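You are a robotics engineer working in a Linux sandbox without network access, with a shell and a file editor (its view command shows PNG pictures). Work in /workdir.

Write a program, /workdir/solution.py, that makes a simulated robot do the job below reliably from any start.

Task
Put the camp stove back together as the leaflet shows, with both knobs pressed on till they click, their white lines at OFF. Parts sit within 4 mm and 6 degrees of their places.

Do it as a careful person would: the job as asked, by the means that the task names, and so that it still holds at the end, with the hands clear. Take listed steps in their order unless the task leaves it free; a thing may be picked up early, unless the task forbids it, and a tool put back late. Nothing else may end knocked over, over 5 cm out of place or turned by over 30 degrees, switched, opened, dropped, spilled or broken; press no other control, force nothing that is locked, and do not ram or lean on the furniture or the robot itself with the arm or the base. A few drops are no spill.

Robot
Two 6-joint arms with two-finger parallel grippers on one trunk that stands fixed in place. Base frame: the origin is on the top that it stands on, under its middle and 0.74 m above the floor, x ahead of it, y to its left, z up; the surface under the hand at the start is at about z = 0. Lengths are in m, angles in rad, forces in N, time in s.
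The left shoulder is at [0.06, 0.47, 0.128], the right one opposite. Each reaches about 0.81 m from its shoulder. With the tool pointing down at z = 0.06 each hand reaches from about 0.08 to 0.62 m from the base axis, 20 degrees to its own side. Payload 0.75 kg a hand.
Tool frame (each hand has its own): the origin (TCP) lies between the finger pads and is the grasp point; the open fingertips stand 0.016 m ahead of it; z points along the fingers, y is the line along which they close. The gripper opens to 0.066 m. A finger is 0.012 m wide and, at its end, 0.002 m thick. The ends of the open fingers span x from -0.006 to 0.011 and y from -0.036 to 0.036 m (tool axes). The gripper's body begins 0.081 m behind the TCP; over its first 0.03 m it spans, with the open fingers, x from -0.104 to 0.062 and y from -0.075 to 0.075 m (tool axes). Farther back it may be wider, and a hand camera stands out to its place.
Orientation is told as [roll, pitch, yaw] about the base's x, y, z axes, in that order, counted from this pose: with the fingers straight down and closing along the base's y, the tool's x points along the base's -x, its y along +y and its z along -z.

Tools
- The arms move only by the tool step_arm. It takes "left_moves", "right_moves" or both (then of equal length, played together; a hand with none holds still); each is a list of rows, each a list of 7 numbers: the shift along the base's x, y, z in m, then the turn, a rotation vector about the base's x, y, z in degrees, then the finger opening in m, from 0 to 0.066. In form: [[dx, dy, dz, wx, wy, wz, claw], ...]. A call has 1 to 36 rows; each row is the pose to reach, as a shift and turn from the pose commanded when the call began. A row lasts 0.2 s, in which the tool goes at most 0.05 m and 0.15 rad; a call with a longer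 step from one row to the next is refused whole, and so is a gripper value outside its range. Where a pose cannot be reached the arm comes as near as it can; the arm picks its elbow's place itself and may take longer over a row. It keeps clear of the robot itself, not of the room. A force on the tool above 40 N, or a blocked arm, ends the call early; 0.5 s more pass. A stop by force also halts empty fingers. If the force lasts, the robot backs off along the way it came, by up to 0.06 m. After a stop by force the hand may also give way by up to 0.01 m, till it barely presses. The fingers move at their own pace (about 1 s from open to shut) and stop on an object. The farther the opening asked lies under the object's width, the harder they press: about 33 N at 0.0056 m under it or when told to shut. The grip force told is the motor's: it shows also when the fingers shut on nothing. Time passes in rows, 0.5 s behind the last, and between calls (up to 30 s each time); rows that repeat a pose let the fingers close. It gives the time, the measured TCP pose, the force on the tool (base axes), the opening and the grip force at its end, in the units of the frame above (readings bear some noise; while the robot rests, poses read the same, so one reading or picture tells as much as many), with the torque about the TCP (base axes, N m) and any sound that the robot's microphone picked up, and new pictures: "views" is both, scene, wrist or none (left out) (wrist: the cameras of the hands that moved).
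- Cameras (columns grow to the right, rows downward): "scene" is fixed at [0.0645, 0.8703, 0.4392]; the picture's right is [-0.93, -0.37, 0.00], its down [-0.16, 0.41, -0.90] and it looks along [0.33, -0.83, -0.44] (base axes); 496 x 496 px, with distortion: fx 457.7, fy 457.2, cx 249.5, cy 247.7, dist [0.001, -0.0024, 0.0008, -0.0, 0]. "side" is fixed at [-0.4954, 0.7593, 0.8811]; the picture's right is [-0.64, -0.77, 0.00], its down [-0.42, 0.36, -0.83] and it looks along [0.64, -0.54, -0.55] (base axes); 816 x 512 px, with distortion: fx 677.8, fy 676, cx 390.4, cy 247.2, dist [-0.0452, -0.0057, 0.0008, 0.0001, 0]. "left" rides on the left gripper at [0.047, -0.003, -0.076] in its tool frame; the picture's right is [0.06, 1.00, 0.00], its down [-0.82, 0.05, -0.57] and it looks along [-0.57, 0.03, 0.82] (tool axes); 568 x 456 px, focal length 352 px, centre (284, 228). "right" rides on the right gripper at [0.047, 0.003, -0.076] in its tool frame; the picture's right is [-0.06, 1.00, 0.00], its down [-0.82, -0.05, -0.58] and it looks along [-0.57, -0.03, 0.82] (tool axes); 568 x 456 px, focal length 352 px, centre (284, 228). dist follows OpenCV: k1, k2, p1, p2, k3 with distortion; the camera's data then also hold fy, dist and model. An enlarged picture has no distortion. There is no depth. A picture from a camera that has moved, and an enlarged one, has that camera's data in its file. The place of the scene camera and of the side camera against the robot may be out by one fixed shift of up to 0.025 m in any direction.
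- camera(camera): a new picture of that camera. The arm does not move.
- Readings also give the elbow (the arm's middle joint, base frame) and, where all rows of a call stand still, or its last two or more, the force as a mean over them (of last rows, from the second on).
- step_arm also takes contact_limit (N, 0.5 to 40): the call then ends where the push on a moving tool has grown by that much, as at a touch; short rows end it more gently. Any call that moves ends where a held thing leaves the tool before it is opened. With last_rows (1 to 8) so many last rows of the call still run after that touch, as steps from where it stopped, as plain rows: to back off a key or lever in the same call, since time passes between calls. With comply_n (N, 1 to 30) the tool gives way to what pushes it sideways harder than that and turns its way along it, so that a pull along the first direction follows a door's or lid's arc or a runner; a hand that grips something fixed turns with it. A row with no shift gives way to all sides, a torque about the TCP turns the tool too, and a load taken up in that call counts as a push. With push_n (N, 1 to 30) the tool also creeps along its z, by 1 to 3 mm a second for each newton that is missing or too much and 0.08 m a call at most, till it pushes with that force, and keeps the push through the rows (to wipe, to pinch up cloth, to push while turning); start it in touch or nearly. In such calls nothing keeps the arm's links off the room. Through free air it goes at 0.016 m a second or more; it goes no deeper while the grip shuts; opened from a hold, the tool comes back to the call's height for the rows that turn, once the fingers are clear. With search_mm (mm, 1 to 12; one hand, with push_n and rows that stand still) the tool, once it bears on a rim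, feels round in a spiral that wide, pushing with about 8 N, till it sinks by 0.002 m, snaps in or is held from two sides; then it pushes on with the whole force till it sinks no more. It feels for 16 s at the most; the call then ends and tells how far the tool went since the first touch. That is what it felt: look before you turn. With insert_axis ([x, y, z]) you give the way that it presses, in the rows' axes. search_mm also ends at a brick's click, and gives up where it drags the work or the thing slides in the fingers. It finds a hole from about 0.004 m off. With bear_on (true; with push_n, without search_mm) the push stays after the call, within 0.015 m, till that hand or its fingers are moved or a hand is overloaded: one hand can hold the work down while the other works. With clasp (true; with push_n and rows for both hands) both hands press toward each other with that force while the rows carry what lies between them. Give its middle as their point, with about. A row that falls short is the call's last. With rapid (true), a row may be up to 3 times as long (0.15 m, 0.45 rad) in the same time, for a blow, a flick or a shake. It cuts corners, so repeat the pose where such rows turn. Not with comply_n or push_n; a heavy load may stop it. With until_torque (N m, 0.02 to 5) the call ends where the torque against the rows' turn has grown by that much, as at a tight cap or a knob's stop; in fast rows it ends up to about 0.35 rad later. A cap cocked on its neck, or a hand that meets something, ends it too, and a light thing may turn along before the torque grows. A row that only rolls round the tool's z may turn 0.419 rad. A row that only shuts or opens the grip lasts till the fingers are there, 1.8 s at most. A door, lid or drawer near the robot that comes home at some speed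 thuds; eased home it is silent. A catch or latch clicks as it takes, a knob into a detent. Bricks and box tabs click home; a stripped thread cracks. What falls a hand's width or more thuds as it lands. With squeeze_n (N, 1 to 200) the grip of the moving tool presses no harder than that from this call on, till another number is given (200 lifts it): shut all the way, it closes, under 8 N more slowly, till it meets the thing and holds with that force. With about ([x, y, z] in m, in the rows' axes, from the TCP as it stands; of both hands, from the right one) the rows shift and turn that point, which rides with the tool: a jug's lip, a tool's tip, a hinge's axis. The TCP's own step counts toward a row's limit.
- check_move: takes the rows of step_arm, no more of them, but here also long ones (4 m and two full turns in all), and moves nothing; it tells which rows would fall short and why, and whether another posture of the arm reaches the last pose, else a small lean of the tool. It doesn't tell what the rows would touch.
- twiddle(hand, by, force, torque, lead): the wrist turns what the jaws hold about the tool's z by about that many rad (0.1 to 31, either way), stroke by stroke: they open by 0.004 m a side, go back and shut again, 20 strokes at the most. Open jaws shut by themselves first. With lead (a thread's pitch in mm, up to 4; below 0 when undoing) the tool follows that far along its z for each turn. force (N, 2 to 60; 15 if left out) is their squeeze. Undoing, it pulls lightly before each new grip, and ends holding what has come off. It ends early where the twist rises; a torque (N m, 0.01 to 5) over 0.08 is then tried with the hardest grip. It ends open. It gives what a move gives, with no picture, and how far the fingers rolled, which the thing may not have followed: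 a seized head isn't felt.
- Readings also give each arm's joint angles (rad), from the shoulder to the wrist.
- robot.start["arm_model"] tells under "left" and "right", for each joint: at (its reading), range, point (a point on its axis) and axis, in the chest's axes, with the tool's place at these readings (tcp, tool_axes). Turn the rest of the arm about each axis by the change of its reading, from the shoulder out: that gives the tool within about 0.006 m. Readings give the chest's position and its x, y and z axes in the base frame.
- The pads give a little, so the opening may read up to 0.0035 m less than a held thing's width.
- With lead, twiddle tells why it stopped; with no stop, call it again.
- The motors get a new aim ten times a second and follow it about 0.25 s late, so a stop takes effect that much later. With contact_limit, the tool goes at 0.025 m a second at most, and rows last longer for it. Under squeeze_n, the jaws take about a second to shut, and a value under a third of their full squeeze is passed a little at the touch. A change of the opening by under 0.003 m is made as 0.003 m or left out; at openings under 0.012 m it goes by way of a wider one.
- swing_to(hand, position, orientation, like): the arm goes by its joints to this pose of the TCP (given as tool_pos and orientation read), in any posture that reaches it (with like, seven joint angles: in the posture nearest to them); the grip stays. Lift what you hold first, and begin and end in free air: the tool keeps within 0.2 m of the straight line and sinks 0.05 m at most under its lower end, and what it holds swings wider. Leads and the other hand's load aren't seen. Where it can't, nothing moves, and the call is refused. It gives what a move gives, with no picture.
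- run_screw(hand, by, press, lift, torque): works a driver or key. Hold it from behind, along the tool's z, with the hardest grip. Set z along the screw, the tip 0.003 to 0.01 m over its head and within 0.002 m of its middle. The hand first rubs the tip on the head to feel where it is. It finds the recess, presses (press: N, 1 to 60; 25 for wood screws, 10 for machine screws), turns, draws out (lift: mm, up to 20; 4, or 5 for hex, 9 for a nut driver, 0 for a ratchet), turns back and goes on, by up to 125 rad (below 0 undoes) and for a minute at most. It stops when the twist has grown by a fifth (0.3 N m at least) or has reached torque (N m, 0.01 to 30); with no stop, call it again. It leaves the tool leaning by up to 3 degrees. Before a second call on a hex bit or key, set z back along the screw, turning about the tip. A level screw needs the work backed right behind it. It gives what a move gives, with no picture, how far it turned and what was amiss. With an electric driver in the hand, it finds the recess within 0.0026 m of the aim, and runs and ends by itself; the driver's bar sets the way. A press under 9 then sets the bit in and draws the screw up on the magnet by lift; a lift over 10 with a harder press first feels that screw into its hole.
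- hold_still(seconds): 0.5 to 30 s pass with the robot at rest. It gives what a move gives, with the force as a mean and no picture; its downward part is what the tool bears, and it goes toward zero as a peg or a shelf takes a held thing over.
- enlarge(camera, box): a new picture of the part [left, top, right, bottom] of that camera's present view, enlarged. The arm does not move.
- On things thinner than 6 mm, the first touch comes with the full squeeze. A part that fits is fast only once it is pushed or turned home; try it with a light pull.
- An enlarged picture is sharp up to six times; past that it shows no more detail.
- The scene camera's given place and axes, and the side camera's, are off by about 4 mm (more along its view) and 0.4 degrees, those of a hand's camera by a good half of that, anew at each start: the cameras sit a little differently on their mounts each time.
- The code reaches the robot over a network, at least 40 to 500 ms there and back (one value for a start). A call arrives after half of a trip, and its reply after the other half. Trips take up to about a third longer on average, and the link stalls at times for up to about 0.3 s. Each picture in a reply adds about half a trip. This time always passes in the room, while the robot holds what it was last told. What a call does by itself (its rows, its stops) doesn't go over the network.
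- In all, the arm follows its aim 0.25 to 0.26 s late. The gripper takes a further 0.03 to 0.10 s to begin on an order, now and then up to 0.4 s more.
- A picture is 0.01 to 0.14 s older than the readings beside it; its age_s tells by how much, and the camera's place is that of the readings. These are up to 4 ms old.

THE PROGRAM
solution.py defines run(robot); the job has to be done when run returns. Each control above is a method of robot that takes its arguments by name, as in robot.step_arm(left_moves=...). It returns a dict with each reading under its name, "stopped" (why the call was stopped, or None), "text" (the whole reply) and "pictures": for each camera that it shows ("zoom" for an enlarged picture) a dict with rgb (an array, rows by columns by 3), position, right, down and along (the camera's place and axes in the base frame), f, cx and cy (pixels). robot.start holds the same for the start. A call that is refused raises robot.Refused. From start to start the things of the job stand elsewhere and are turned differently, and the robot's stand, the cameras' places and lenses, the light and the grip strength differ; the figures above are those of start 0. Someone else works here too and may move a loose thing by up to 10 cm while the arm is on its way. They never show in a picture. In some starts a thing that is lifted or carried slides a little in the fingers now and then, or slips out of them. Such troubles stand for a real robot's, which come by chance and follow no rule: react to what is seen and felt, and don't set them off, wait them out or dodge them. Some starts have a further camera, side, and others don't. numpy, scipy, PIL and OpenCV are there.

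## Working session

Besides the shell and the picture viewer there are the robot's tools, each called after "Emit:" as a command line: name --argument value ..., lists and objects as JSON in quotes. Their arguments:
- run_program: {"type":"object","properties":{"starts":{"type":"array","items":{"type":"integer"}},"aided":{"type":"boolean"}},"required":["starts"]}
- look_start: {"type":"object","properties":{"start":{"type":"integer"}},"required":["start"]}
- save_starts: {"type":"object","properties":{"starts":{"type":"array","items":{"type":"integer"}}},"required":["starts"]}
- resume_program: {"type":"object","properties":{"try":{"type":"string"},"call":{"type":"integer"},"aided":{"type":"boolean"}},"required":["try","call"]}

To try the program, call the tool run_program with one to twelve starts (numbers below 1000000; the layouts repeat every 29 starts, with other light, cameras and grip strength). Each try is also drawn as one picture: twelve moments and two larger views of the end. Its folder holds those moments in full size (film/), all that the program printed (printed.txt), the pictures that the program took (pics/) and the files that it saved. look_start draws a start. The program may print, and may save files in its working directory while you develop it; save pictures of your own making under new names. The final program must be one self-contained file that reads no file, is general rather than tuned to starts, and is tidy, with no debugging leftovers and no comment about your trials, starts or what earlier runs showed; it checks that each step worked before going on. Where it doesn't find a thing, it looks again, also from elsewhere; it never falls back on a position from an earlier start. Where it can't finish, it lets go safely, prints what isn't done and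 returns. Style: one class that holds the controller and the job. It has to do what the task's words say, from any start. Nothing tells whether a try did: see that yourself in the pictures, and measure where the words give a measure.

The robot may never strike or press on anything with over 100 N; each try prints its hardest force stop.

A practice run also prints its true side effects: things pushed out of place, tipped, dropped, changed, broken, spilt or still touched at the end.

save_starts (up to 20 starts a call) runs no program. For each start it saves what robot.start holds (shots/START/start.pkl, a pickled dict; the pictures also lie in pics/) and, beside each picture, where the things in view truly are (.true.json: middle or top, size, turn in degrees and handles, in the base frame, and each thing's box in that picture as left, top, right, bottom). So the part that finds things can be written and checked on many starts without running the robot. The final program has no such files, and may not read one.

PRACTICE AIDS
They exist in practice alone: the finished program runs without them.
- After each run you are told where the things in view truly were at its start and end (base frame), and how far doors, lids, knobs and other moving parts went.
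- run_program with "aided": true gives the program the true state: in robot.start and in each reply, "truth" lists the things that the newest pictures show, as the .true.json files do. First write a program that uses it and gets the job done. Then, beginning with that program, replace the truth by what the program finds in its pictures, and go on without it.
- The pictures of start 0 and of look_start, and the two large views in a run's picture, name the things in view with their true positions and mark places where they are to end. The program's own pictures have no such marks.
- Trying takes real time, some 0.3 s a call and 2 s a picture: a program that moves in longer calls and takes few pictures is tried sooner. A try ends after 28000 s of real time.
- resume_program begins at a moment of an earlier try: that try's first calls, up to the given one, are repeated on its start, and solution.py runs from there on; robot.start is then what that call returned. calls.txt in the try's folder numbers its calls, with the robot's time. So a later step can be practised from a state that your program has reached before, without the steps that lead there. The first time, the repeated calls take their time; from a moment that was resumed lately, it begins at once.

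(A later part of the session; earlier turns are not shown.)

View /tmp/a.png

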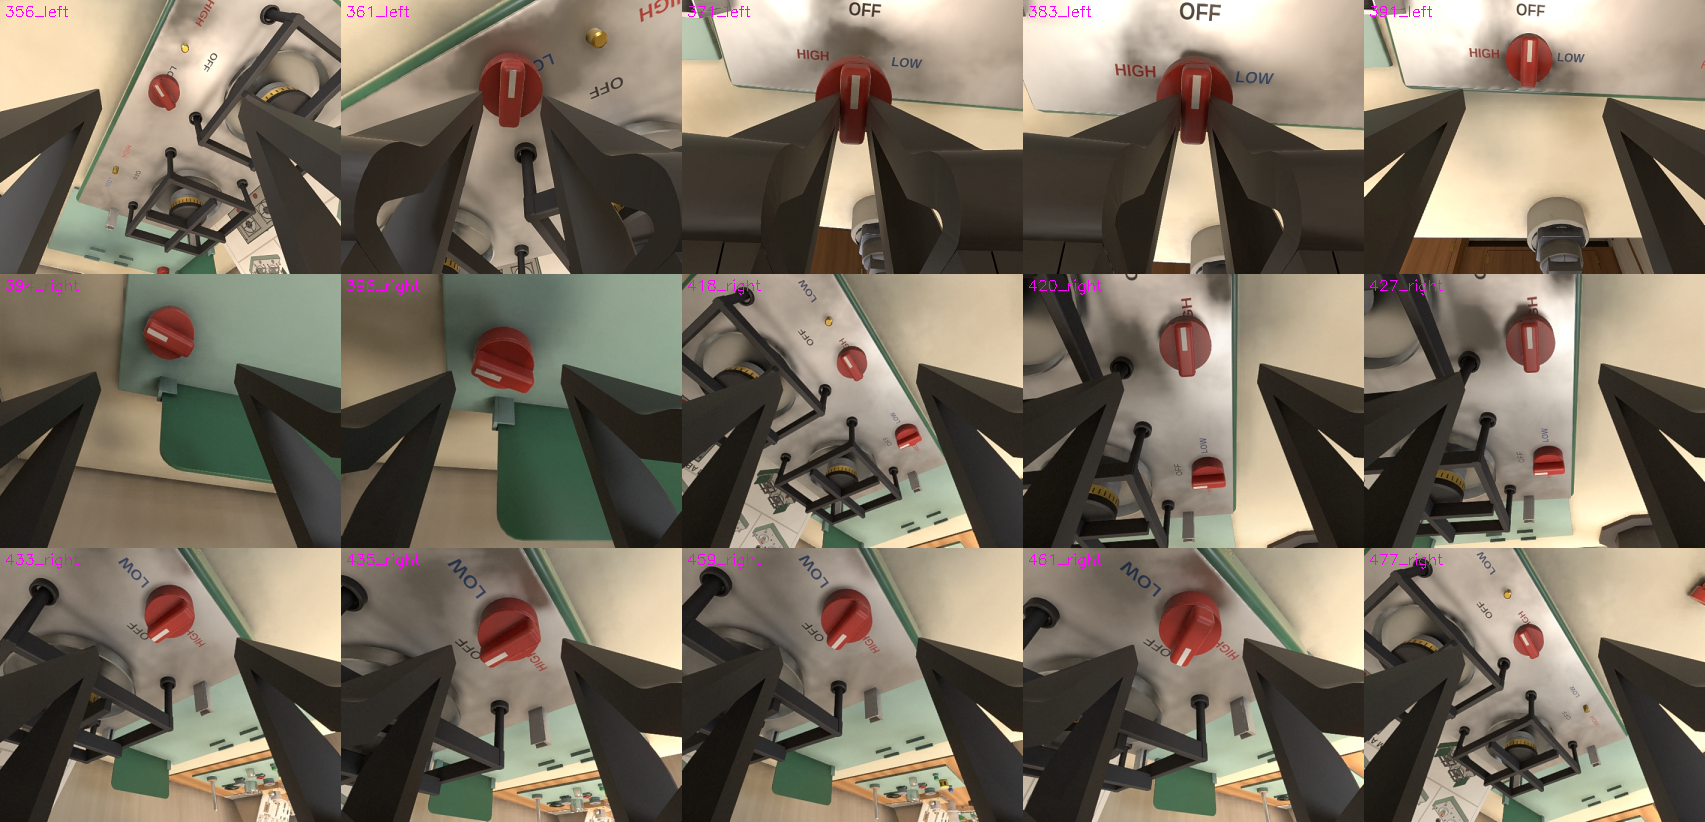

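```bash
cd /workdir && cat src/p3.py
```

```text
# ---------------------------------------------------------------- searching pictures for the parts

GRID, CELLS, RIM = 2 * MM, 340, 56


def circle(radius, height, weight, count=24):
    """Probes (x, y, z, weight) round a circle; a weight of None asks for an edge that runs along it."""
    return [(radius * np.cos(a), radius * np.sin(a), height, (weight or np.exp(-2j * a)) / count)
            for a in np.linspace(0, 2 * np.pi, count, endpoint=False)]


def even(points, weight):
    """Probes that share a weight evenly."""
    return [(*p, weight / len(points)) for p in points]


def crossed(points):
    """The points, and the same points with x and y swapped."""
    return [p for x, y, z in points for p in ((x, y, z), (y, x, z))]


def trait(name, rgb):
    """How much each pixel of a view from above has a colour; for 'edge', its edge as a vector of twice the angle."""
    r, g, b = np.moveaxis(rgb, 2, 0) + 8
    if name == 'edge':
        dx, dy = (cv2.Sobel(np.log(rgb + 8), cv2.CV_32F, *axis) / 8 for axis in ((1, 0), (0, 1)))
        dx, dy = (dx ** 2 - dy ** 2).mean(2), 2 * (dx * dy).mean(2)
        size = np.hypot(dx, dy) + 0.025 ** 2
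        return cv2.GaussianBlur(dx / size, (0, 0), 0.6) + 1j * cv2.GaussianBlur(dy / size, (0, 0), 0.6)
    if name == 'dark':
        return np.clip(2.2 - 2.6 * g / cv2.morphologyEx(g, cv2.MORPH_CLOSE, np.ones((41, 41))), 0, 1)
    if name == 'red':
        return np.clip(r / np.maximum(g, b) - 1.6, 0, 1)
    if name == 'yellow':
        return np.clip(2.5 * (np.minimum(r, g) / b - 1.2), 0, 1)
    return np.clip(3 * (g / r - 1.38), 0, 1)


def view_from_above(views, name, corner, height):
    """A trait of the pictures, laid out on a level grid; each place is taken from the nearest pictures of it."""
    size = CELLS + 2 * RIM
    cells = np.array([[GRID, 0, corner[0]], [0, GRID, corner[1]], [0, 0, height], [0, 0, 1]])
    v, u = np.mgrid[:size, :size].astype(np.float32)
    total, weights = 0, 1e-9
    for pic, cam in views:
        H = np.array([[pic.f, 0, pic.centre[0]], [0, pic.f, pic.centre[1]], [0, 0, 1]]) @ inv(cam)[:3] @ cells
        image, seen = (cv2.warpPerspective(source, H, (size, size), flags=cv2.WARP_INVERSE_MAP | cv2.INTER_LINEAR)
                       for source in (pic.smooth, 1 - pic.hidden))
        x, y, z = ((cam[:3, 3] - cells[:3, 2]) / GRID).astype(np.float32)
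        weight = cv2.erode(seen, np.ones((3, 3))) * (H[2, 0] * u + H[2, 1] * v + H[2, 2] > 0.03)
        weight = weight * (z ** 2 / ((u - x) ** 2 + (v - y) ** 2 + z ** 2)) ** 6
        total, weights = total + weight * trait(name, image), weights + weight
    return total / weights


def part_guesses(views, part, middle, level, allowed):
    """Upright poses near middle at which a part on that level would look most like what the pictures show."""
    corner = middle - (CELLS / 2 + RIM) * GRID
    places = corner + GRID * (np.mgrid[:CELLS, :CELLS][::-1].transpose(1, 2, 0) + RIM)
    guesses = []
    for name, probes in part.traits.items():
        layers = {z: view_from_above(views, name, corner, level + z * MM) for z in {probe[2] for probe in probes}}
        scores = np.zeros((len(part.headings), CELLS, CELLS), np.float32)
        for score, angle in zip(scores, part.headings):
            for x, y, z, weight in probes:
                at = (x + 1j * y) * np.exp(1j * angle) * MM / GRID
                u, v = round(at.real) + RIM, round(at.imag) + RIM
                score += (weight * layers[z][v:v + CELLS, u:u + CELLS]).real
        best = scores.max(0) * allowed(places)
        for _ in range(3):
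            v, u = np.unravel_index(best.argmax(), best.shape)
            if best[v, u] > 0.15:
                guesses.append(shift(*places[v, u], level) @ spin(z=part.headings[scores[:, v, u].argmax()]))
            best[norm(places - places[v, u], axis=2) < 0.03] = 0
    return guesses


def colours(views, T, points):
    """The colours that the pictures show at points (mm) of a thing at T."""
    found = [np.zeros((0, 3))]
    for pic, cam in views:
        Q = apply(inv(cam) @ T, np.array(points)[:, :3].real * MM)
        u, v = project(pic, Q[unhidden(pic, Q)]).round().astype(int).T
        found.append(pic.smooth[v, u])
    return np.vstack(found)


def credible(views, part, fit):
    """Whether a fitted part is above the table, has its colour and, if it lies over, an outline on all sides."""
    if apply(fit.T, part.points)[:, 2].min() < -20 * MM:
        return False
    for name in ('red', 'yellow', 'green'):
        own = [probe for probe in part.traits.get(name, ()) if probe[3] > 0]
        found = colours(views, fit.T, own or circle(16, 9, 1))
        if (own or part.small) and bool(own) != (len(found) > 0 and trait(name, found[None]).mean() > 0.3):
            return False
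    return tilt(fit.T) < 30 * DEG or fit.least_support > 0.1


def shown(view, part, T):
    """The share of a part at T that falls on the usable part of a view."""
    return unhidden(view[0], apply(inv(view[1]) @ T, part.points)).mean()


def grip(point, width, opening, about=0, firm=True):
    """A way to hold a part at a point: what the fingers close on there and what they come with (mm).

    hold(lean) is the tool's pose on the part, leaning about the line on which the fingers close; the point is mirrored
    where the hand would else lean over the part's middle. A grip that isn't firm enough to put the part in serves to
    stand it where it can be taken better, and may come from any side."""
    def hold(lean):
        x, y, z = np.multiply(point, MM)
        return (shift(x if lean >= 0 else -x, y, z) @ spin(z=about * DEG) @ DOWN @ spin(y=lean)
                @ shift(*-PAD) @ shift(z=-4 * MM * np.sin(abs(lean))))
    leans = sorted(range(-30, 31, 10) if firm else range(-135, 136, 15), key=abs)
    return Rec(hold=hold, leans=np.array(leans) * DEG, width=width * MM, opening=opening * MM, firm=firm)


def kind(name, shape, place, seat, entry, grips, turns, traits, headings=(0,), small=False, hover=0, sure=0.62):
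    """A kind of part.

    place is where it belongs on the left half of the stove, seat how high, and entry how far above that it first
    meets something (mm). turns is the number of headings at which it looks the same. traits tells how it is
    recognised, and sure above which merit a fit is trusted. A small part may lie tilted, and may land any way up
    if it falls."""
    points = cloud(shape)
    knocks = tipped((45, 8), (90, 12), (135, 8), (160, 6), (180, 1)) if small else tipped((12, 8), (25, 12))
    return Rec(name=name, shape=shape, place=place, seat=seat * MM, entry=entry * MM, hover=max(hover, entry + 30) * MM,
               grips=grips, turns=np.arange(turns) * 2 * np.pi / turns, traits=traits,
               headings=np.array(headings) * DEG, small=small, sure=sure, knocks=knocks, points=points,
               radius=points[:, 0].max(), height=points[:, 2].max(),
               bulk=[block(*np.c_[points.min(0), points.max(0)] / MM)])


ON_BARS = crossed([(x, y, z) for x in (-60, -45, -30, -15, 15, 30, 45, 60)
                   for y, z in ((-LEG, 54), (0, 63), (LEG, 54))])
OFF_BARS = crossed([(x, y, 54) for x in (-33, 33) for y in (-80, -52, -14, 14, 52, 80)])
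ON_SHIELD = [(x, 0, z) for x in (-76, -50, -25, 0, 25, 50, 76) for z in (40, 84)]
OFF_SHIELD = [(x, 0, 106) for x in (-70, -35, 0, 35, 70)] + [(x, 0, z) for x in (-95, 95) for z in (40, 84)]

# The parts of each burner, in the order in which the leaflet has them put on.
PARTS = [
    kind('drip ring', DRIP_RING, BURNER, seat=0, entry=10, turns=24, sure=0.4,
         grips=[grip((0, s * 57.8, 11), 4.5, 22) for s in SIDES],
         traits={'edge': circle(59.5, 18, None, 48) + circle(17, 2, None)}),
    kind('burner base', BASE, BURNER, seat=10, entry=12, turns=24, small=True,
         grips=[grip((0, 0, 11), 48, 66), grip((0, 0, 9), 48, 66, firm=False)],
         traits={'edge': circle(23.6, 19, None) + circle(18.5, 19, None) + circle(7, 13, None, 12)}),
    kind('flame ring', FLAME_RING, BURNER, seat=23, entry=6, turns=24, small=True,
         grips=[grip((0, 0, 12), 54, 66), grip((0, 0, 10), 54, 66, firm=False)],
         traits={'yellow': circle(20, 17, 1) + circle(36, 17, -1),
                 'edge': circle(26.6, 17, None) + circle(14, 17, None)}),
    kind('burner disc', DISC, BURNER, seat=34, entry=6, turns=24, small=True,
         grips=[grip((0, 0, 11), 57, 66), grip((0, 0, 9), 57, 66, firm=False)],
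         traits={'dark': circle(22, 13, 0.6) + circle(8, 13, 0.4, 8) + circle(36, 13, -1)}),
    kind('pan support', SUPPORT, BURNER, seat=0, entry=6, turns=4, headings=range(-45, 45, 5),
         grips=[grip((15, 0, 60), 5.8, 28)], hover=62, sure=0.4,
         traits={'dark': even(ON_BARS, 1) + even(OFF_BARS, -1)}),
    kind('knob', KNOB, SPINDLE, seat=0, entry=12, turns=1, small=True, hover=60,
         grips=[grip((0, 0, 17), 11.2, 28, a) for a in (0, 180)]
         + [grip((0, 0, 8), 35.8, 52, a, firm=False) for a in range(0, 360, 30)],
         traits={'red': circle(13, 13, 0.7, 12) + circle(5, 13, 0.3, 6) + circle(30, 13, -1)}),
    kind('wind shield', SHIELD, SLOT, seat=0, entry=35, turns=2, headings=range(0, 180, 6),
         grips=[grip((0, 0, 77), 3, 28)],
         traits={'green': even(ON_SHIELD, 1) + even(OFF_SHIELD, -1)}),
]
PAN_SUPPORT = next(part for part in PARTS if part.shape is SUPPORT)


def merit(fit):
    """From 0 to 1, how well a fitted shape explains the pictures."""
    return min(fit.count / (fit.total + 25), fit.support + 0.2)


def fit_part(views, part, T, thorough=False):
    """Fits a part that stands at about T. With thorough, it may as well have been knocked any way."""
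    standing = (4, 1.5, 4) if part.shape is SHIELD else (1.5, 1.5, 4)
    doubt = spread(10 if part.small or thorough else standing, 6)
    close = norm((views[0][1] - T)[:3, 3]) < 0.2 + part.radius
    reaches = (18, 12, 5, 3) if close else (9, 5, 3)

    def best_of(starts, reaches):
        fits = [fit_shape(views, part.shape, T, doubt, reaches, step=2.5 * MM) for T in starts]
        return max(fits, key=lambda fit: merit(fit) - min(0.1 * tilt(fit.T), 0.05))

    pivot = shift(z=part.height - 10 * MM)
    level = shift(*(T @ pivot)[:3, 3]) @ spin(z=heading(T))
    tips = tipped((0, 1), (20, 6)) * part.small + part.knocks * thorough
    twists = np.arange(0, 180, 60 if part.shape is KNOB else 180) * DEG
    starts = [T] + [level @ A @ spin(z=twist) @ inv(pivot) for A in tips for twist in twists]
    if part.shape is SHIELD:
        starts += [T @ shift(z=z) @ spin(x=s * 4 * DEG) @ shift(z=-z) for s in SIDES for z in (0, part.height)]
    if part.shape is DRIP_RING:
        starts += [T @ shift(*s * axis) for axis in 5 * MM * np.eye(3) for s in SIDES]
    best = best_of(starts, reaches)
    if part.shape is KNOB:
        best = best_of([best.T @ spin(z=angle * DEG) for angle in range(0, 360, 20)], (7, 4, 3))
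    for _ in range(5 * thorough):
        if not 0.15 < merit(best) < 0.6:
            break
        jolts = [s * x for x in np.diag([10 * DEG] * 3 + [0.2 * part.radius] * 3) for s in SIDES]
        before, best = best, best_of([nudge(best.T @ pivot, x) @ inv(pivot) for x in jolts], reaches)
        if merit(best) < merit(before) + 0.01:
            best = before
            break
    fits = [best]
    if part.small and (close or thorough):
        over = best.T @ shift(z=part.height) @ spin(x=np.pi)
        fits += [best_of([over @ shift(z=z * MM) for z in (-12, -6, 0, 6, 12)], reaches)]
    fits = [fit_shape(views, part.shape, fit.T, doubt, (3, 2)) for fit in fits]
    return max(fits, key=lambda fit: fit.count - 0.3 * fit.total - 4 * (fit.T[:3, 2] @ T[:3, 2] < 0))


def fit_placed(views, part, T):
    """Fits a part that has been let go at T, where it is taken to be unless another pose fits clearly better."""
    near, free = fit_shape(views, part.shape, T, spread(1, 1.5), (5, 3, 2)), fit_part(views, part, T)
    return free if merit(free) > merit(near) + 0.08 else near


def fit_face(view, part, T):
    """Fits a flat part in a view of its face, which tells well only how it lies within its own plane."""
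    fit = fit_shape([view], part.shape, T, spread((0.3, 5, 0.3), (4, 3, 4)), (16, 10, 5, 3, 2), step=1.0 * MM)
    moved = gap(T, fit.T)
    fit.T, fit.support = nudge(T, moved * (0, 1, 0, 1, 0, 1)), fit.support * (abs(moved[4]) < 7 * MM)
    return fit
```

```bash
cd /workdir && cat src/p1.py; cat dev/dbg.py; ls dev dev/t
```

```text
"""Puts a two-burner camp stove back together, step by step as its leaflet shows.

Each arm serves the burner on its own side. Things are located by fitting their edges in the hand
cameras' pictures, and the same pictures of the stove calibrate each arm's joints as the job goes on.
"""
from contextlib import suppress
from types import SimpleNamespace as Rec

import cv2
import numpy as np
from numpy.linalg import inv, norm
from scipy.optimize import least_squares
from scipy.spatial import ConvexHull
from scipy.spatial.transform import Rotation

MM, DEG = 0.001, np.pi / 180


# ---------------------------------------------------------------- poses

def pose(rot=None, pos=(0, 0, 0)):
    T = np.eye(4)
    if rot is not None:
        T[:3, :3] = rot
    T[:3, 3] = pos
    return T


def turn(vector):
    return cv2.Rodrigues(np.asarray(vector, float))[0]


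def turn_vector(rot):
    return Rotation.from_matrix(rot).as_rotvec()


def shift(x=0.0, y=0.0, z=0.0):
    return pose(None, (x, y, z))


def spin(x=0.0, y=0.0, z=0.0):
    return pose(turn((x, y, z)))


def apply(T, points):
    return np.asarray(points) @ T[:3, :3].T + T[:3, 3]


def unit(v):
    return v / np.maximum(norm(v, axis=-1, keepdims=True), 1e-12)


def nudge(T, x):
    """T moved by x: a turn about its own origin and a shift, both in its own axes."""
    return T @ pose(turn(x[:3]), x[3:])


def gap(A, B):
    """The x for which nudge(A, x) is B."""
    D = inv(A) @ B
    return np.r_[turn_vector(D[:3, :3]), D[:3, 3]]


def slopes(T, moved, count):
    """How a pose moved(x) departs from T, in the terms of nudge, with each of count small numbers x."""
    return np.array([gap(T, moved(x)) for x in 1e-5 * np.eye(count)]).T / 1e-5


def tipped(*steps):
    """Turns that tip a thing, given as an angle in degrees and the number of directions in which to tip it."""
    return [spin(*angle * DEG * np.array([np.cos(a), np.sin(a)])) for angle, count in steps
            for a in np.arange(count) * 2 * np.pi / count]


def tilt(T):
    return np.arccos(np.clip(T[2, 2], -1, 1))


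def heading(T):
    return np.arctan2(T[1, 0] - T[0, 1], T[0, 0] + T[1, 1])


DOWN = spin(y=np.pi)


# ---------------------------------------------------------------- solids

def lathe(profile, at=(0, 0), cue=None, inner=True):
    """A solid of revolution about z from its (radius, height) outline in mm.

    cue tells what sets its outline off from the background; with inner, its other edges show as well."""
    profile, at = np.array(profile, float) * MM, np.array([*at, 0.0]) * MM
    around = np.linspace(0, 2 * np.pi, 20, endpoint=False)
    corners = np.array([(r * np.cos(a), r * np.sin(a), z) for r, z in profile for a in around]) + at
    return Rec(profile=profile, at=at, corners=corners, cue=cue, inner=inner)


def hull(corners, cue=None, inner=True):
    """A convex solid from its corners in mm."""
    h = ConvexHull(np.array(corners, float) * MM)
    creases = [np.intersect1d(h.simplices[i], h.simplices[j]) for i, row in enumerate(h.neighbors) for j in row
               if i < j and h.equations[i, :3] @ h.equations[j, :3] < 0.99]
    return Rec(profile=None, corners=h.points, planes=np.unique(h.equations.round(9), axis=0),
               creases=h.points[np.array(creases)], cue=cue, inner=inner)


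def block(xs, ys, zs, cue=None, inner=True):
    return hull([(x, y, z) for x in xs for y in ys for z in zs], cue, inner)


def first_hit(shape, eye, rays):
    """How far along each unit ray from eye a list of solids begins (inf where it is missed)."""
    near = np.full(len(rays), np.inf)
    rays = np.where(abs(rays) < 1e-9, 1e-9, rays)
    for s in shape:
        if s.profile is None:
            rate = s.planes[:, :3] @ rays.T + 1e-12
            t = -(s.planes[:, :3] @ eye + s.planes[:, 3])[:, None] / rate
            enter, leave = np.where(rate < 0, t, -np.inf).max(0), np.where(rate > 0, t, np.inf).min(0)
            near = np.where((enter < leave) & (enter > 0), np.minimum(near, enter), near)
            continue
        o = eye - s.at
        r, z = s.profile.T[..., None]
        mid = np.array([0, 0, (z.min() + z.max()) / 2]) - o
        k = np.flatnonzero(mid @ mid - (rays @ mid) ** 2 < r.max() ** 2 + np.ptp(z) ** 2 / 4)
        d, dr = rays[k], r[1:] - r[:-1]
        t0, t1 = (z[:-1] - o[2]) / d[:, 2], (z[1:] - z[:-1]) / d[:, 2]
        dd, od = (d[:, :2] ** 2).sum(1), d[:, :2] @ o[:2]
        qa = dd * t1 ** 2 - dr ** 2
        qb = t1 * (od + t0 * dd) - r[:-1] * dr
        qc = o[:2] @ o[:2] + 2 * t0 * od + t0 ** 2 * dd - r[:-1] ** 2
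        with np.errstate(invalid='ignore', divide='ignore'):
            root = np.sqrt(qb ** 2 - qa * qc)
            for u in ((-qb - root) / qa, (-qb + root) / qa):
                t = t0 + u * t1
                near[k] = np.minimum(near[k], np.where((u >= 0) & (u <= 1) & (t > 0), t, np.inf).min(0))
    return near


def segment(a, b, step):
    """Points and tangents along a straight edge."""
    n = max(1, int(norm(b - a) / step))
    return np.c_[a + (np.arange(n)[:, None] + 0.5) / n * (b - a), np.tile(unit(b - a), (n, 1))]


def sharp_edges(s, step):
    """Points and tangents along the sharp edges of a solid."""
    known = vars(s).setdefault('edges', {})
    if step not in known:
        if s.profile is None:
            known[step] = np.vstack([segment(a, b, step) for a, b in s.creases])
        else:
            known[step] = np.array([(*(s.at + (r * np.cos(a), r * np.sin(a), z)), -np.sin(a), np.cos(a), 0)
                                    for r, z in np.unique(s.profile[s.profile[:, 0] > 0], axis=0)
                                    for a in np.arange(0, 2 * np.pi, min(step / r, 0.4))])
    return known[step]


def flanks(s, eye, step):
    """Points and tangents along the lines where a round solid curves out of sight from eye."""
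    lines = []
    if s.profile is not None:
        o = eye - s.at
        for (r0, z0), (r1, z1) in zip(s.profile[:-1], s.profile[1:]):
            if abs(z1 - z0) < 2 * MM:
                continue
            c = (r0 + (r1 - r0) * (o[2] - z0) / (z1 - z0)) / max(norm(o[:2]), 1e-9)
            for a in np.arctan2(o[1], o[0]) + np.arccos(c) * np.array([-1, 1]) if abs(c) < 1 else ():
                way = np.array([np.cos(a), np.sin(a), 0])
                lines.append(segment(s.at + r0 * way + (0, 0, z0), s.at + r1 * way + (0, 0, z1), step))
    return lines


def visible_edges(pic, shape, T, step, coarse):
    """The edge points that show in a picture of a shape whose pose in the camera's frame is T.

    With coarse, a coloured solid gives only those edges that stand against the background."""
    eye = inv(T)[:3, 3]
    lines = [(i, line) for i, s in enumerate(shape) if s.cue for line in [sharp_edges(s, step), *flanks(s, eye, step)]]
    edges = np.vstack([line for _, line in lines])
    owner = np.concatenate([np.full(len(line), i) for i, line in lines])
    free = unhidden(pic, apply(T, edges[:, :3]))
    P, tangent, owner = edges[free, :3], edges[free, 3:], owner[free]
    across = unit(np.cross(P - eye, tangent))
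    beside = np.vstack([P + 0.05 * MM * across, P - 0.05 * MM * across]) - eye
    a, b = first_hit(shape, eye, unit(beside)).reshape(2, -1) - norm(P - eye, axis=1)
    outline = np.maximum(a, b) > 1.5 * MM
    k = (abs(np.minimum(a, b)) < 1.2 * MM) & (outline | np.array([s.inner for s in shape])[owner])
    if coarse:
        k &= np.isinf(np.maximum(a, b)) | np.array([s.cue == 'any' for s in shape])[owner]
    across *= np.where(a > b, 1, -1)[:, None]
    return Rec(P=P[k], tangent=tangent[k], across=across[k], outline=outline[k], owner=owner[k])


# ---------------------------------------------------------------- fitting shapes to pictures

def project(pic, points):
    """Pixels of points given in the camera's frame."""
    return points[..., :2] / np.maximum(points[..., 2:], 1e-3) * pic.f + pic.centre


def on_level(pic, cam, pixels, height):
    """Where the lines of sight through pixels meet a level plane."""
    rays = np.c_[(pixels - pic.centre) / pic.f, np.ones(len(pixels))] @ cam[:3, :3].T
    return cam[:3, 3] + rays * (height - cam[2, 3]) / np.minimum(rays[:, 2:], -0.05)


def unhidden(pic, points):
    """Which of the points, given in the camera's frame, fall on a usable part of the picture."""
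    u, v = np.clip(project(pic, points), 0, np.array(pic.hidden.shape[::-1]) - 1).round().astype(int).T
    return (pic.hidden[v, u] == 0) & (points[:, 2] > 0.02)


def covered(pic, things, margin=3):
    """The picture with the outlines of things, each a shape and its camera-frame pose, marked as hidden."""
    mask = np.zeros_like(pic.hidden)
    for shape, T in things:
        for s in shape:
            points = apply(T, s.corners)
            points = points[points[:, 2] > 5 * MM]
            if len(points) > 2:
                cv2.fillConvexPoly(mask, cv2.convexHull(project(pic, points).round().astype(np.int32)), 1)
    return Rec(**{**vars(pic), 'hidden': pic.hidden | cv2.dilate(mask, np.ones((2 * margin + 1,) * 2))})


CUES = {'dark': (-1 / 3, -1 / 3, -1 / 3), 'brass': (0.6, 0.6, -1.2), 'red': (1, -0.5, -0.5),
        'green': (-1.4, 0.6, 0), 'white': (0, 0.5, 0.5)}
COMPASS = np.array([(np.cos(a), np.sin(a)) for a in np.arange(8) * np.pi / 4]).T


def match_edges(pic, shape, T, reach, step):
    """For each visible edge point of a shape, the best edge in the picture within reach pixels, with a weight."""
    e = visible_edges(pic, shape, T, step, reach > 10)
    if not len(e.P):
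        return None
    uv = project(pic, apply(T, e.P))
    along = unit(project(pic, apply(T, e.P + 1e-4 * e.tangent)) - uv)
    e.normal = np.c_[along[:, 1], -along[:, 0]]
    e.normal *= np.sign(((project(pic, apply(T, e.P + 1e-4 * e.across)) - uv) * e.normal).sum(1))[:, None]
    s = np.arange(-reach - 1.5, reach + 1.6, 0.5)
    grid = uv[:, None] + s[:, None] * e.normal[:, None]
    strip = sum(cv2.remap(pic.smooth, (grid + k * along[:, None]).astype(np.float32), None, cv2.INTER_LINEAR,
                          borderMode=cv2.BORDER_REPLICATE) for k in (-1, 0, 1)) / 3
    fall = strip[:, :-4] - strip[:, 4:]
    strength = np.sqrt(np.einsum('ijk,ijk->ij', fall, fall) / 3)
    cues = np.array([solid.cue or '' for solid in shape])[e.owner]
    for cue in CUES.keys() & set(cues):
        k = e.outline & (cues == cue)
        strength[k] = fall[k] @ np.array(CUES[cue], np.float32)
    strength /= strip.mean((1, 2))[:, None] + 15
    a, b, c, s = strength[:, :-2], strength[:, 1:-1], strength[:, 2:], s[3:-3]
    merit = np.where((b >= a) & (b > c) & (b > 0), np.sqrt(abs(b)) * np.exp(-0.5 * (s / reach) ** 2), 0)
    best = np.arange(len(b)), merit.argmax(1)
    a, b, c, found = a[best], b[best], c[best], merit[best] > 0
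    e.weight = np.clip((b - 0.02) / 0.12, 0, 1) * found
    e.target = uv + (found * (s[best[1]] + 0.25 * (a - c) / np.minimum(a - 2 * b + c, -1e-6)))[:, None] * e.normal
    return e


def fit_shape(views, shape, T, doubt, reaches=(10, 6, 3, 2), expected=None, step=1.5 * MM):
    """Refines the pose T of a shape on the edges in views, a list of (picture, camera pose).

    doubt is the covariance of the expected pose (T, if none is given), in the terms of nudge. The result tells
    how many edge points were found again (count), and which share of the shape's outline: in all (support) and on
    its worst side (least_support)."""
    expected, trust = T if expected is None else expected, inv(doubt)
    fit = Rec(T=T, doubt=doubt, support=0.0, least_support=0.0, count=0.0, total=0, edges=[])
    for reach in reaches:
        found = [(pic, inv(cam), match_edges(pic, shape, inv(cam) @ fit.T, reach, step)) for pic, cam in views]
        fit.edges = [entry for entry in found if entry[2]]
        if not fit.edges:
            return fit
        for scale in (reach / 2, reach / 3, max(reach / 5, 0.5)):
            H, g = trust, -trust @ gap(expected, fit.T)
            for pic, world, e in fit.edges:
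                C = world @ fit.T
                Q = apply(C, e.P)
                e.error = ((e.target - project(pic, Q)) * e.normal).sum(1)
                pull = np.c_[e.normal, -(e.normal * Q[:, :2]).sum(1) / Q[:, 2]] * (pic.f / Q[:, 2:]) @ C[:3, :3]
                J = np.c_[np.cross(e.P, pull), pull]
                w = e.weight / (1 + (e.error / scale) ** 2) ** 2
                H, g = H + J.T @ (J * w[:, None]), g + J.T @ (w * e.error)
            fit.T = nudge(fit.T, np.linalg.solve(H, g))
    good = np.concatenate([e.weight * (abs(e.error) < 1.0) for _, _, e in fit.edges])
    outline = np.concatenate([e.outline for _, _, e in fit.edges])
    fit.doubt, fit.count, fit.total = inv(H), good.sum(), len(good)
    facing = np.vstack([e.normal for _, _, e in fit.edges])[outline] @ COMPASS > 0.6
    fit.support = good[outline].sum() / max(outline.sum(), 1)
    fit.least_support = (good[outline] @ facing / (facing.sum(0) + 3)).min()
    return fit


def spread(turns, shifts):
    """A covariance for nudge from standard deviations in degrees and mm."""
    return np.diag(np.r_[np.ones(3) * turns * DEG, np.ones(3) * shifts * MM] ** 2)


# ======== development only ========
import pickle as _pk, time as _tm, traceback as _tb
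np.set_printoptions(suppress=True, linewidth=200, precision=1)
_out = []
_print = print
def _say(*a): _out.append(' '.join(map(str, a)))
def print(*a): _say('PRINT', *a); _print(*a)
def _g(x): return 'rot%s pos%s' % (np.round(x[:3] / DEG, 1), np.round(x[3:] / MM, 1))
class _Logged:
    def __init__(s, robot):
        s._r, s.start, s.Refused, s.log = robot, robot.start, robot.Refused, []
        s._add('start', {}, robot.start)
    def _add(s, name, k, r):
        r = dict(r)
        if 'pictures' in r:
            r['pictures'] = {c: {**p, 'rgb': cv2.imencode('.png', p['rgb'], [cv2.IMWRITE_PNG_COMPRESSION, 1])[1]} for c, p in r['pictures'].items()}
        s.log.append((name, k, r))
    def __getattr__(s, name):
        def call(**k):
            try: r = getattr(s._r, name)(**k)
            except s.Refused as e:
                s.log.append((name, k, {'refused': str(e)})); _say('REFUSED', name, e); raise
            s._add(name, k, r)
            odd = {a: b for a, b in r.items() if a not in s.start and not any(w in a for w in ('allow a turn', 'mean', 'hardest press', 'stops so far'))}
            if name != 'check_move' and (odd or r.get('stopped')): _say('   #%d' % (len(s.log) - 1), name, r.get('stopped'), odd)
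            return r
        return call
def _trace(name, show):
    f = getattr(StoveAssembly, name, None)
    if f is None: return
    def g(self, *a, **k):
        try: r = f(self, *a, **k)
        except Setback as e:
            _say('#%d' % (len(self.robot.log) - 1), name, 'SETBACK', e); raise
        try: text = show(self, r, *a, **k)
        except Exception as e: text = 'trace failed %r' % e
        if text: _say('#%d t%.0f' % (len(self.robot.log) - 1, self.reply['time_s']), name, text)
        return r
    setattr(StoveAssembly, name, g)
_fits = []
_fs = fit_shape
def fit_shape(*a, **k):
    f = _fs(*a, **k); _fits.append(f); del _fits[:-12]; return f
def _p(T): return '%s tilt %.0f head %.0f' % (np.round(T[:3, 3] / MM, 1), tilt(T) / DEG, heading(T) / DEG)
_fpl = fit_placed
def fit_placed(views, part, T):
    f = _fpl(views, part, T); _say('#', 'placed', _g(gap(T, f.T)), round(float(merit(f)), 2)); return f
_trace('find_stove', lambda s, r, arm, pic: '' if r else '%s failed' % arm.name)
_trace('calibrate', lambda s, r: '%s' % [(a.sightings, a.state[PLACE] * 1000) for a in s.arms])
_trace('search', lambda s, r, arm, part, *a, **k: (r or k.get('lost') or part.name not in arm.loose) and '%s %s %s' % (arm.name, part.name, r and _p(arm.loose[part.name].T)))
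_trace('inspect', lambda s, r, arm, item: _p(item.T))
_last = []
_fp = fit_part
def fit_part(*a, **k):
    f = _fp(*a, **k); _last[:] = [f]; return f
_trace('refit', lambda s, r, arm, item, *a: 'm%.2f %s' % (merit(_last[0]), _p(item.T)))
_trace('plan', lambda s, r, arm, item: '%s %s w%.0f lean %.0f pick %.0f place %.0f' % (arm.name, item.part.name, r.style.width / MM, np.arctan2(r.hold[2, 0], -r.hold[2, 2]) / DEG, heading(item.T @ r.stance @ r.hold @ DOWN) / DEG, heading(r.target @ r.hold @ DOWN) / DEG) + ' ROCK' * int(tilt(r.stance) > .01) + ('' if r.style.firm else ' REST tip %.0f' % (tilt(r.target) / DEG)))
_trace('measure_held', lambda s, r, arm, w: '%s seen%s m%.2f w%.1f %s off %s' % (r, ''.join(_seen[-len(w):]), merit(_fits[-1]), arm.width / MM, _g(gap(DOWN, arm.held.T)), _g(gap(s.seat(arm, arm.held.part) @ arm.held.plan.target, s.tool(arm) @ arm.held.T))))
_seen = []
_trace('sight_stove', lambda s, r, arm, pic: '' if _seen.append('-+'[int(r)]) or r or _fits[-1].total < 25 else '%s no: n %.0f/%d' % (arm.name, _fits[-1].count, _fits[-1].total))
_trace('approach', lambda s, r, *a, **k: 'short %.1f aside %.1f' % (r[0] / MM, r[1] / MM))
_trace('insert', lambda s, r, *a: '' if r else 'FAILED')
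for _n in ('pick', 'place', 'locate', 'put_back', 'set_down', 'let_go', 'park', 'survey'): _trace(_n, lambda *a, **k: '')
_trace('install', lambda s, r, arm, part: 'DONE %s %s' % (arm.name, part.name))
def _job(robot): StoveAssembly(robot).run()
def run(robot):
    robot = _Logged(robot)
    try: _job(robot)
    except Exception: _print(_tb.format_exc()); _say(_tb.format_exc())
    finally:
        _pk.dump(robot.log, open('log.pkl', 'wb')); open('trace.txt', 'w').write('\n'.join(_out) + '\n')
dev:
base.py
build.sh
calls.py
dbg.py
ds.py
dv.py
edge.py
fits.py
harvest.py
harvest2.py
kin.py
mont.py
mp.py
mpf.py
off.py
pics.py
scan.py
shapefit.py
stove_geo.py
sub.py
t
tr.py
truth.py
vis.py
x_cover.py
x_fine.py
x_flip.py
x_resume.py

dev/t:
b74.py
cmd.py
cred.py
drip.py
e1.py
e2.py
e3.py
exp1.py
exp2.py
exp3.py
exp4.py
f1.py
f10.py
f11.py
f2.py
f3.py
f4.py
f5.py
f6.py
f7.py
f8.py
f9.py
first.py
foot.py
force.py
fric.py
geo.py
geo2.py
geo3.py
held.py
held2.py
held3.py
hole.py
innov.py
k1.py
neg.py
neg2.py
neg3.py
plan.py
post.py
pushed.py
pushed2.py
ref.py
s1.py
s74.py
sag.py
sh.py
surv.py
```

```bash
cd /workdir && cat src/p2.py && dev/build.sh && cat dev/off.py | head -60
```

```text
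# ---------------------------------------------------------------- the stove, its parts and the hand (sizes in mm)

PLATE_HEIGHT, BOARD_HEIGHT = 60 * MM, 8 * MM
BURNER, SPINDLE, SLOT, LEG = (25, 98), (-98, 98), (16.7, 194), 66
REST = (-94, 46)  # a free spot on the plate
SIDES = (1, -1)
CORNERS = [(i, j) for i in SIDES for j in SIDES]

SOCKETS = [lathe([(5.2, 0), (5.2, 4), (6.8, 5.7), (8.4, 5.7), (8.4, 0)],
                 (BURNER[0] + i * LEG, s * BURNER[1] + j * LEG), 'dark', False) for s in SIDES for i, j in CORNERS]
JETS = [lathe([(0, 22), (4.8, 22), (6, 19), (6, 10)], (BURNER[0], s * BURNER[1]), 'brass', False) for s in SIDES]
SPINDLES = [lathe([(0, 12), (3.2, 12), (4, 10.5), (4, 0)], (SPINDLE[0], s * SPINDLE[1]), 'brass', False) for s in SIDES]
BOSSES = [lathe([(6, 10), (14.5, 10), (16, 6), (16, 0)], (BURNER[0], s * BURNER[1]), 'any', False) for s in SIDES]
POSTS = [block((SLOT[0] + i * 74, SLOT[0] + i * 88.4), (j * SLOT[1] - 5.2, j * SLOT[1] + 5.2), (0, 35), 'any', False)
         for i, j in CORNERS]
STOVE = SOCKETS + JETS + SPINDLES + BOSSES + POSTS

DRIP_RING = [lathe([(17, 0), (17, 1.9), (55.4, 4.6), (58.3, 18), (60, 18), (56.6, 3), (17, 0)], cue='any')]
BASE = [lathe([(6.7, 0), (6.7, 10.1), (8, 12.6), (18.7, 12.6), (18.7, 18), (19.7, 19), (24, 19), (24, 0), (6.7, 0)],
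              cue='any')]
FLAME_RING = [lathe([(13.9, 0), (13.7, 16), (14.7, 17), (26.4, 17), (27, 16.2), (27, 6.2), (18, 6), (16.9, 0),
                     (13.9, 0)], cue='brass')]
DISC = [lathe([(0, 15), (26.5, 15), (28.5, 12.65), (28.5, 6.15), (13, 6), (12, 0), (0, 0)], cue='dark')]
BARS = [((at - 2.9, at + 2.9), z) for at, z in ((-LEG, (45.5, 58)), (LEG, (45.5, 58)), (0, (55.4, 68)))]
SUPPORT = ([lathe([(0, 58), (3.75, 58), (3.75, 3), (2, 0), (0, 0)], (i * LEG, j * LEG), 'dark', False)
            for i, j in CORNERS]
           + [block((-LEG, LEG), across, z, 'dark', False) for across, z in BARS]
           + [block(across, (-LEG, LEG), z, 'dark', False) for across, z in BARS])
KNOB = [lathe([(0, 13), (17.9, 13), (17.9, 0), (0, 0)], cue='red'),
        hull([(i * x, j * y, z) for i, j in CORNERS for x, y, z in ((16.7, 5.6, 12), (16.7, 5.6, 22), (14.7, 3.6, 25))],
             'red', False),
        block((1.75, 16), (-1.75, 1.75), (24.8, 25.2), 'white')]
SHIELD = [hull([(i * (73 + 12 * np.cos(a)), j * 1.5, 47.5 + k * (35.5 + 12 * np.sin(a)))
                for i, j in CORNERS for k in SIDES for a in np.linspace(0, np.pi / 2, 5)], 'green', False)]

PAD = np.array([3, 0, 13]) * MM  # where the fingertips bear on what they hold
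BLADE = [(8, 0, 16), (-1.7, 0, 16), (8, 2.5, 16), (-1.7, 2.5, 16),
         (21.6, 6.7, -50), (-25.7, 6.7, -50), (24.6, 20.7, -50), (-25.7, 20.7, -50)]


def fingers(opening):
    """The two blades and their two roots in the tool's frame."""
    half = opening / MM / 2
    return ([hull([(x, s * (half + y), z) for x, y, z in BLADE], 'dark', False) for s in SIDES]
            + [block((-25.7, 26), (s * (half + 4.5), s * (half + 42)), (-68, -45)) for s in SIDES])


def hand(opening):
    """The fingers, the gripper's body, its bracket, its camera and the wrist."""
    return fingers(opening) + [block((-30, 30), (-75, 75), (-111, -60)), block((-104, -30), (-25, 25), (-160, -95)),
                               block((30, 62), (-22, 22), (-90, -66)), block((-30, 30), (-30, 30), (-220, -111))]


# What stands round the work, in the stove's frame: the walls, the stove's body and the leaflet.
WALLS = [block((380, 900), (-900, 900), (-100, 900)), block((-900, 900), (-900, -605), (-100, 900))]
FIXTURES = WALLS + [block((-130, 130), (-210, 210), (-60, 0)),
                    hull([(x, s * 228, z) for s in SIDES for x, z in ((145, -60), (295, 210), (360, 210), (360, -60))])]
FOOT = [hull([(r * np.cos(a), r * np.sin(a), z) for a in np.arange(12) * np.pi / 6 for z in (-20, top)])
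        for r, top in ((118, 75), (95, 130), (75, 200))]


def cloud(shape):
    """Points all over the corners and edges of a shape."""
    return np.vstack([np.vstack([s.corners, sharp_edges(s, 8 * MM)[:, :3]]) if s.profile is None else s.corners
                      for s in shape])


def distance(shape, points):
    """About how far the nearest of the points lies outside a shape of convex solids (below 0: inside)."""
    return min((s.planes[:, :3] @ points.T + s.planes[:, 3:]).max(0).min() for s in shape) if len(points) else np.inf


# ---------------------------------------------------------------- kinematics

JOINTS = [0, 1, 3, 4, 5, 6]
WAIST_LIMIT = 1.37  # beyond this the arm meets the trunk
WRIST_LIMIT = 0.2  # the wrist doesn't pass through the straight


def chain(arm, q):
    """The tool's pose at the joint angles q, with each joint's axis and a point on it."""
    rot, pos, axes, points = np.eye(3), np.zeros(3), [], []
    for axis, point, angle in zip(arm.axes, arm.points, q - arm.zero):
        axes.append(rot @ axis)
        points.append(rot @ point + pos)
        rot = rot @ turn(axis * angle)
        pos = points[-1] - rot @ point
    return pose(rot, pos) @ arm.home, np.array(axes), np.array(points)


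def joints_for(arm, T, q):
    """The joint angles next to q at which the tool reads as T; None if there are none."""
    for _ in range(30):
        now, axes, points = chain(arm, q)
        error = np.r_[T[:3, 3] - now[:3, 3], cv2.Rodrigues(T[:3, :3] @ now[:3, :3].T)[0].ravel()]
        if abs(error).max() < 2e-5:
            return q
        J = np.c_[np.cross(axes, now[:3, 3] - points), axes].T
        move = np.linalg.solve(J.T @ J + 1e-5 * np.eye(6), J.T @ error)
        q = q + move * min(1, 0.6 / abs(move).max())
    return None


# What is estimated for each arm: 6 joint offsets, sag of shoulder and elbow, tilt and height of the stand,
# turn and shift of the hand, and the stove's x, y and heading.
STATE_DOUBT = np.r_[np.array([1.2, 1.2, 1.2, 3, 3, 3]) * DEG, 0.02, 0.02, 0.1 * DEG, 0.1 * DEG, 4 * MM,
                    [0.3 * DEG] * 3, [0.7 * MM] * 3, 0.1, 0.1, 5 * DEG]
STATE_DRIFT = np.r_[[0.01 * DEG] * 6, [0] * 5, [0.02 * DEG] * 3, [0.05 * MM] * 3, 0.05 * MM, 0.05 * MM, 0.01 * DEG]
HAND, PLACE = slice(11, 17), slice(17, 20)


def joint_errors(arm, q, x):
    T, _, points = chain(arm, q)
    return x[:6] + np.r_[0, x[6:8] * (norm(T[:2, 3] - points[1:3, :2], axis=1) - 0.35), 0, 0, 0]


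def stand(x):
    return pose(turn((x[8], x[9], 0)), (0, 0, x[10]))


def true_tool(arm, q, state=None):
    """Where the tool really is when the joints read q."""
    x = arm.state if state is None else state
    return nudge(stand(x) @ chain(arm, q + joint_errors(arm, q, x))[0], x[HAND])


def stretch(arm, T):
    """How far the wrist is from the shoulder with the tool at T."""
    return norm(T[:3, 3] - arm.hand_length * T[:3, 2] - arm.points[1])


def elbow_corner(arm, T):
    """The far corner of the upper arm with the tool at T."""
    reach = T[:3, 3] - arm.hand_length * T[:3, 2] - arm.points[1]
    angle = np.arctan2(reach[2], norm(reach[:2])) + np.arccos(min(norm(reach) / arm.length, 1)) + 11.3 * DEG
    return arm.points[1] + 0.3 * np.r_[np.cos(angle) * unit(reach[:2]), np.sin(angle)]


def aim(arm, T, q=None):
    """The joint readings that really put the tool at T, elbow up; None if the arm can't get there."""
    if stretch(arm, T) > arm.length - 2 * MM:
        return None
    if q is None:
        wrist = T[:2, 3] - arm.hand_length * T[:2, 2] - arm.points[0, :2]
        swing = np.angle((wrist @ (1, 1j)) / ((arm.points[4, :2] - arm.points[0, :2]) @ (1, 1j)))
        q = np.array([arm.zero[0] + swing * arm.axes[0, 2], 0, 1.4, 0, 1.6, 0])
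        q[5] = heading(inv(chain(arm, q)[0]) @ T) * np.sign(arm.axes[5] @ arm.home[:3, 2])
    q = joints_for(arm, inv(stand(arm.state)) @ T @ inv(nudge(np.eye(4), arm.state[HAND])), q)
    if q is None:
        return None
    q = q - joint_errors(arm, q, arm.state)
    return q if ((q > arm.limits[0] + 0.06) & (q < arm.limits[1] - 0.06)).all() else None


def stove_pose(state):
    x, y, angle = state[PLACE]
    return shift(x, y, PLATE_HEIGHT) @ spin(z=angle)


def dark_spots(pic):
    """Pixels of the small dark things in a picture."""
    grey = pic.smooth.max(2)
    around = cv2.morphologyEx(grey, cv2.MORPH_CLOSE, np.ones((35, 35)))
    _, _, boxes, _ = cv2.connectedComponentsWithStats(((grey < 0.6 * around) & (pic.hidden == 0)).astype(np.uint8))
    return np.array([(x + w / 2, y + h / 2) for x, y, w, h, area in boxes[1:]
                     if 40 < area < 2000 and 0.5 < w / h < 2 and area > 0.35 * w * h]).reshape(-1, 2)


def stove_guesses(pic, cam):
    """Camera-frame poses of the stove at which its sockets fall on dark spots of the picture, the best first."""
    pixels = dark_spots(pic)
    sockets = np.array([s.at + (0, 0, 4 * MM) for s in SOCKETS])
    spots, marks = on_level(pic, cam, pixels, PLATE_HEIGHT)[:, :2] @ (1, 1j), sockets[:, :2] @ (1, 1j)
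    matches = {}
    for a, b in zip(*np.triu_indices(len(spots), 1)):
        for i, j in zip(*np.nonzero(1 - np.eye(len(marks)))):
            scale = (spots[b] - spots[a]) / (marks[j] - marks[i])
            if abs(scale - 1) < 0.25:
                miss = abs((spots[a] + scale * (marks - marks[i]))[:, None] - spots)
                pairs = tuple((k, miss[k].argmin()) for k in np.flatnonzero(miss.min(1) < 12 * MM))
                if len(pairs) > 2:
                    origin = spots[a] - scale * marks[i]
                    matches[pairs] = shift(origin.real, origin.imag, PLATE_HEIGHT) @ spin(z=np.angle(scale))
    guesses = []
    for pairs in sorted(matches, key=len, reverse=True)[:8]:
        k, m = np.array(pairs).T
        start = inv(cam) @ matches[pairs]
        errors = lambda x: np.r_[(project(pic, apply(nudge(start, x), sockets[k])) - pixels[m]).ravel(),
                                 x[:3] / (4 * DEG), x[3:] / (20 * MM)]
        guesses.append(nudge(start, least_squares(errors, np.zeros(6), loss='soft_l1', x_scale=0.01).x))
    return guesses

1634 solution.py
import sys,pickle,time,glob,json,os
sys.path.insert(0,'/workdir/dev')
from mont import mont
from truth import truth
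src=''.join(open(f).read() for f in sorted(glob.glob('/workdir/src/p*.py')))
exec(compile(src,'solution_all','exec'),globals())
open('/tmp/solution_all.py','w').write(src)
import linecache; linecache.cache['solution_all']=(len(src),None,src.splitlines(True),'solution_all')
np.set_printoptions(suppress=True,linewidth=220,precision=2)
def draw(pic,fit,im=None,gamma=.8):
    if im is None: im=(255*(np.clip(pic.smooth,0,255)/255)**gamma).astype(np.uint8)
    for p,w,e in fit.edges:
        if p.smooth is not pic.smooth: continue
        for (u,v),wt,er in zip(project(p,apply(w@fit.T,e.P)).round().astype(int),e.weight,e.error):
            if 0<=u<im.shape[1] and 0<=v<im.shape[0]: im[v,u]=(0,255,0) if wt>.3 and abs(er)<1 else (255,0,255)
    return im
KIND={'steel drip ring':'drip ring','grey burner base':'burner base','brass flame ring':'flame ring','black burner disc':'burner disc','black pan support':'pan support','red gas knob':'knob','green wind shield':'wind shield'}
def survey_data(s):
    L=pickle.load(open(f'/workdir/runs/008_start{s}/log.pkl','rb'))
    S=StoveAssembly(Rec(start=L[0][1])); tr=truth(s%29); st=[t for t in tr if 'camp stove' in t['name']][0]
    out=[]
    for arm in S.arms:
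        S.reply=L[0][1]; S.locate_camera(arm); pics=[]
        for tag,r in L:
            S.reply=r; S.read(arm); pics.append(S.picture(arm))
        ok=S.find_stove(arm,pics[1]); oks=[S.sight_stove(arm,pics[k]) for k in(0,2,5)]
        W=stove_pose(arm.state)@shift(-st['centre'][0]-.002,-st['centre'][1],-.06)
        parts={KIND[t['name']]:Rec(c=apply(W,t['centre']),t=t) for t in tr if t['name'] in KIND and (t['centre'][1]-st['centre'][1])*arm.side>0}
        out.append((S,arm,pics,parts,[ok]+oks))
    return out
STARTS=[2,4,5,6,7,9,13,15,18,22,25,28]
def load(run):
    L=pickle.load(open(f'/workdir/runs/{run}/log.pkl','rb'))
    return L
def dec(r):
    r=dict(r)
    if 'pictures' in r: r['pictures']={c:{**p,'rgb':cv2.imdecode(p['rgb'],1)} for c,p in r['pictures'].items()}
    return r
class Replay:
    class Refused(Exception): pass
    def __init__(s,L): s.L=L; s.i=0; s.start=dec(L[0][2])
    def __getattr__(s,name):
        def call(**k):
            s.i+=1
            if s.i>=len(s.L) or s.L[s.i][0]!=name: raise StopIteration(s.i)
            if 'refused' in s.L[s.i][2]: raise s.Refused(s.L[s.i][2]['refused'])
            return dec(s.L[s.i][2])
        return call
def replay(run,hooks={},own=True):
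    """hooks: method name -> f(S,i,orig,*args)"""
    if own:
        text=open(f'/workdir/runs/{run}/solution.py').read().split('# ======== development only')[0]; G={}; exec(compile(text,run,'exec'),G)
    else: G={}; exec(compile(src,'solution_all','exec'),G)
    G['print']=lambda *a,**k:None
    R=Replay(load(run)); C=G['StoveAssembly']
    for n,h in hooks.items():
        def mk(f,h): return lambda S,*a,**k: h(S,R.i,lambda:f(S,*a,**k),*a,**k)
        setattr(C,n,mk(getattr(C,n),h))
    S=C(R)
    try: S.run()
```

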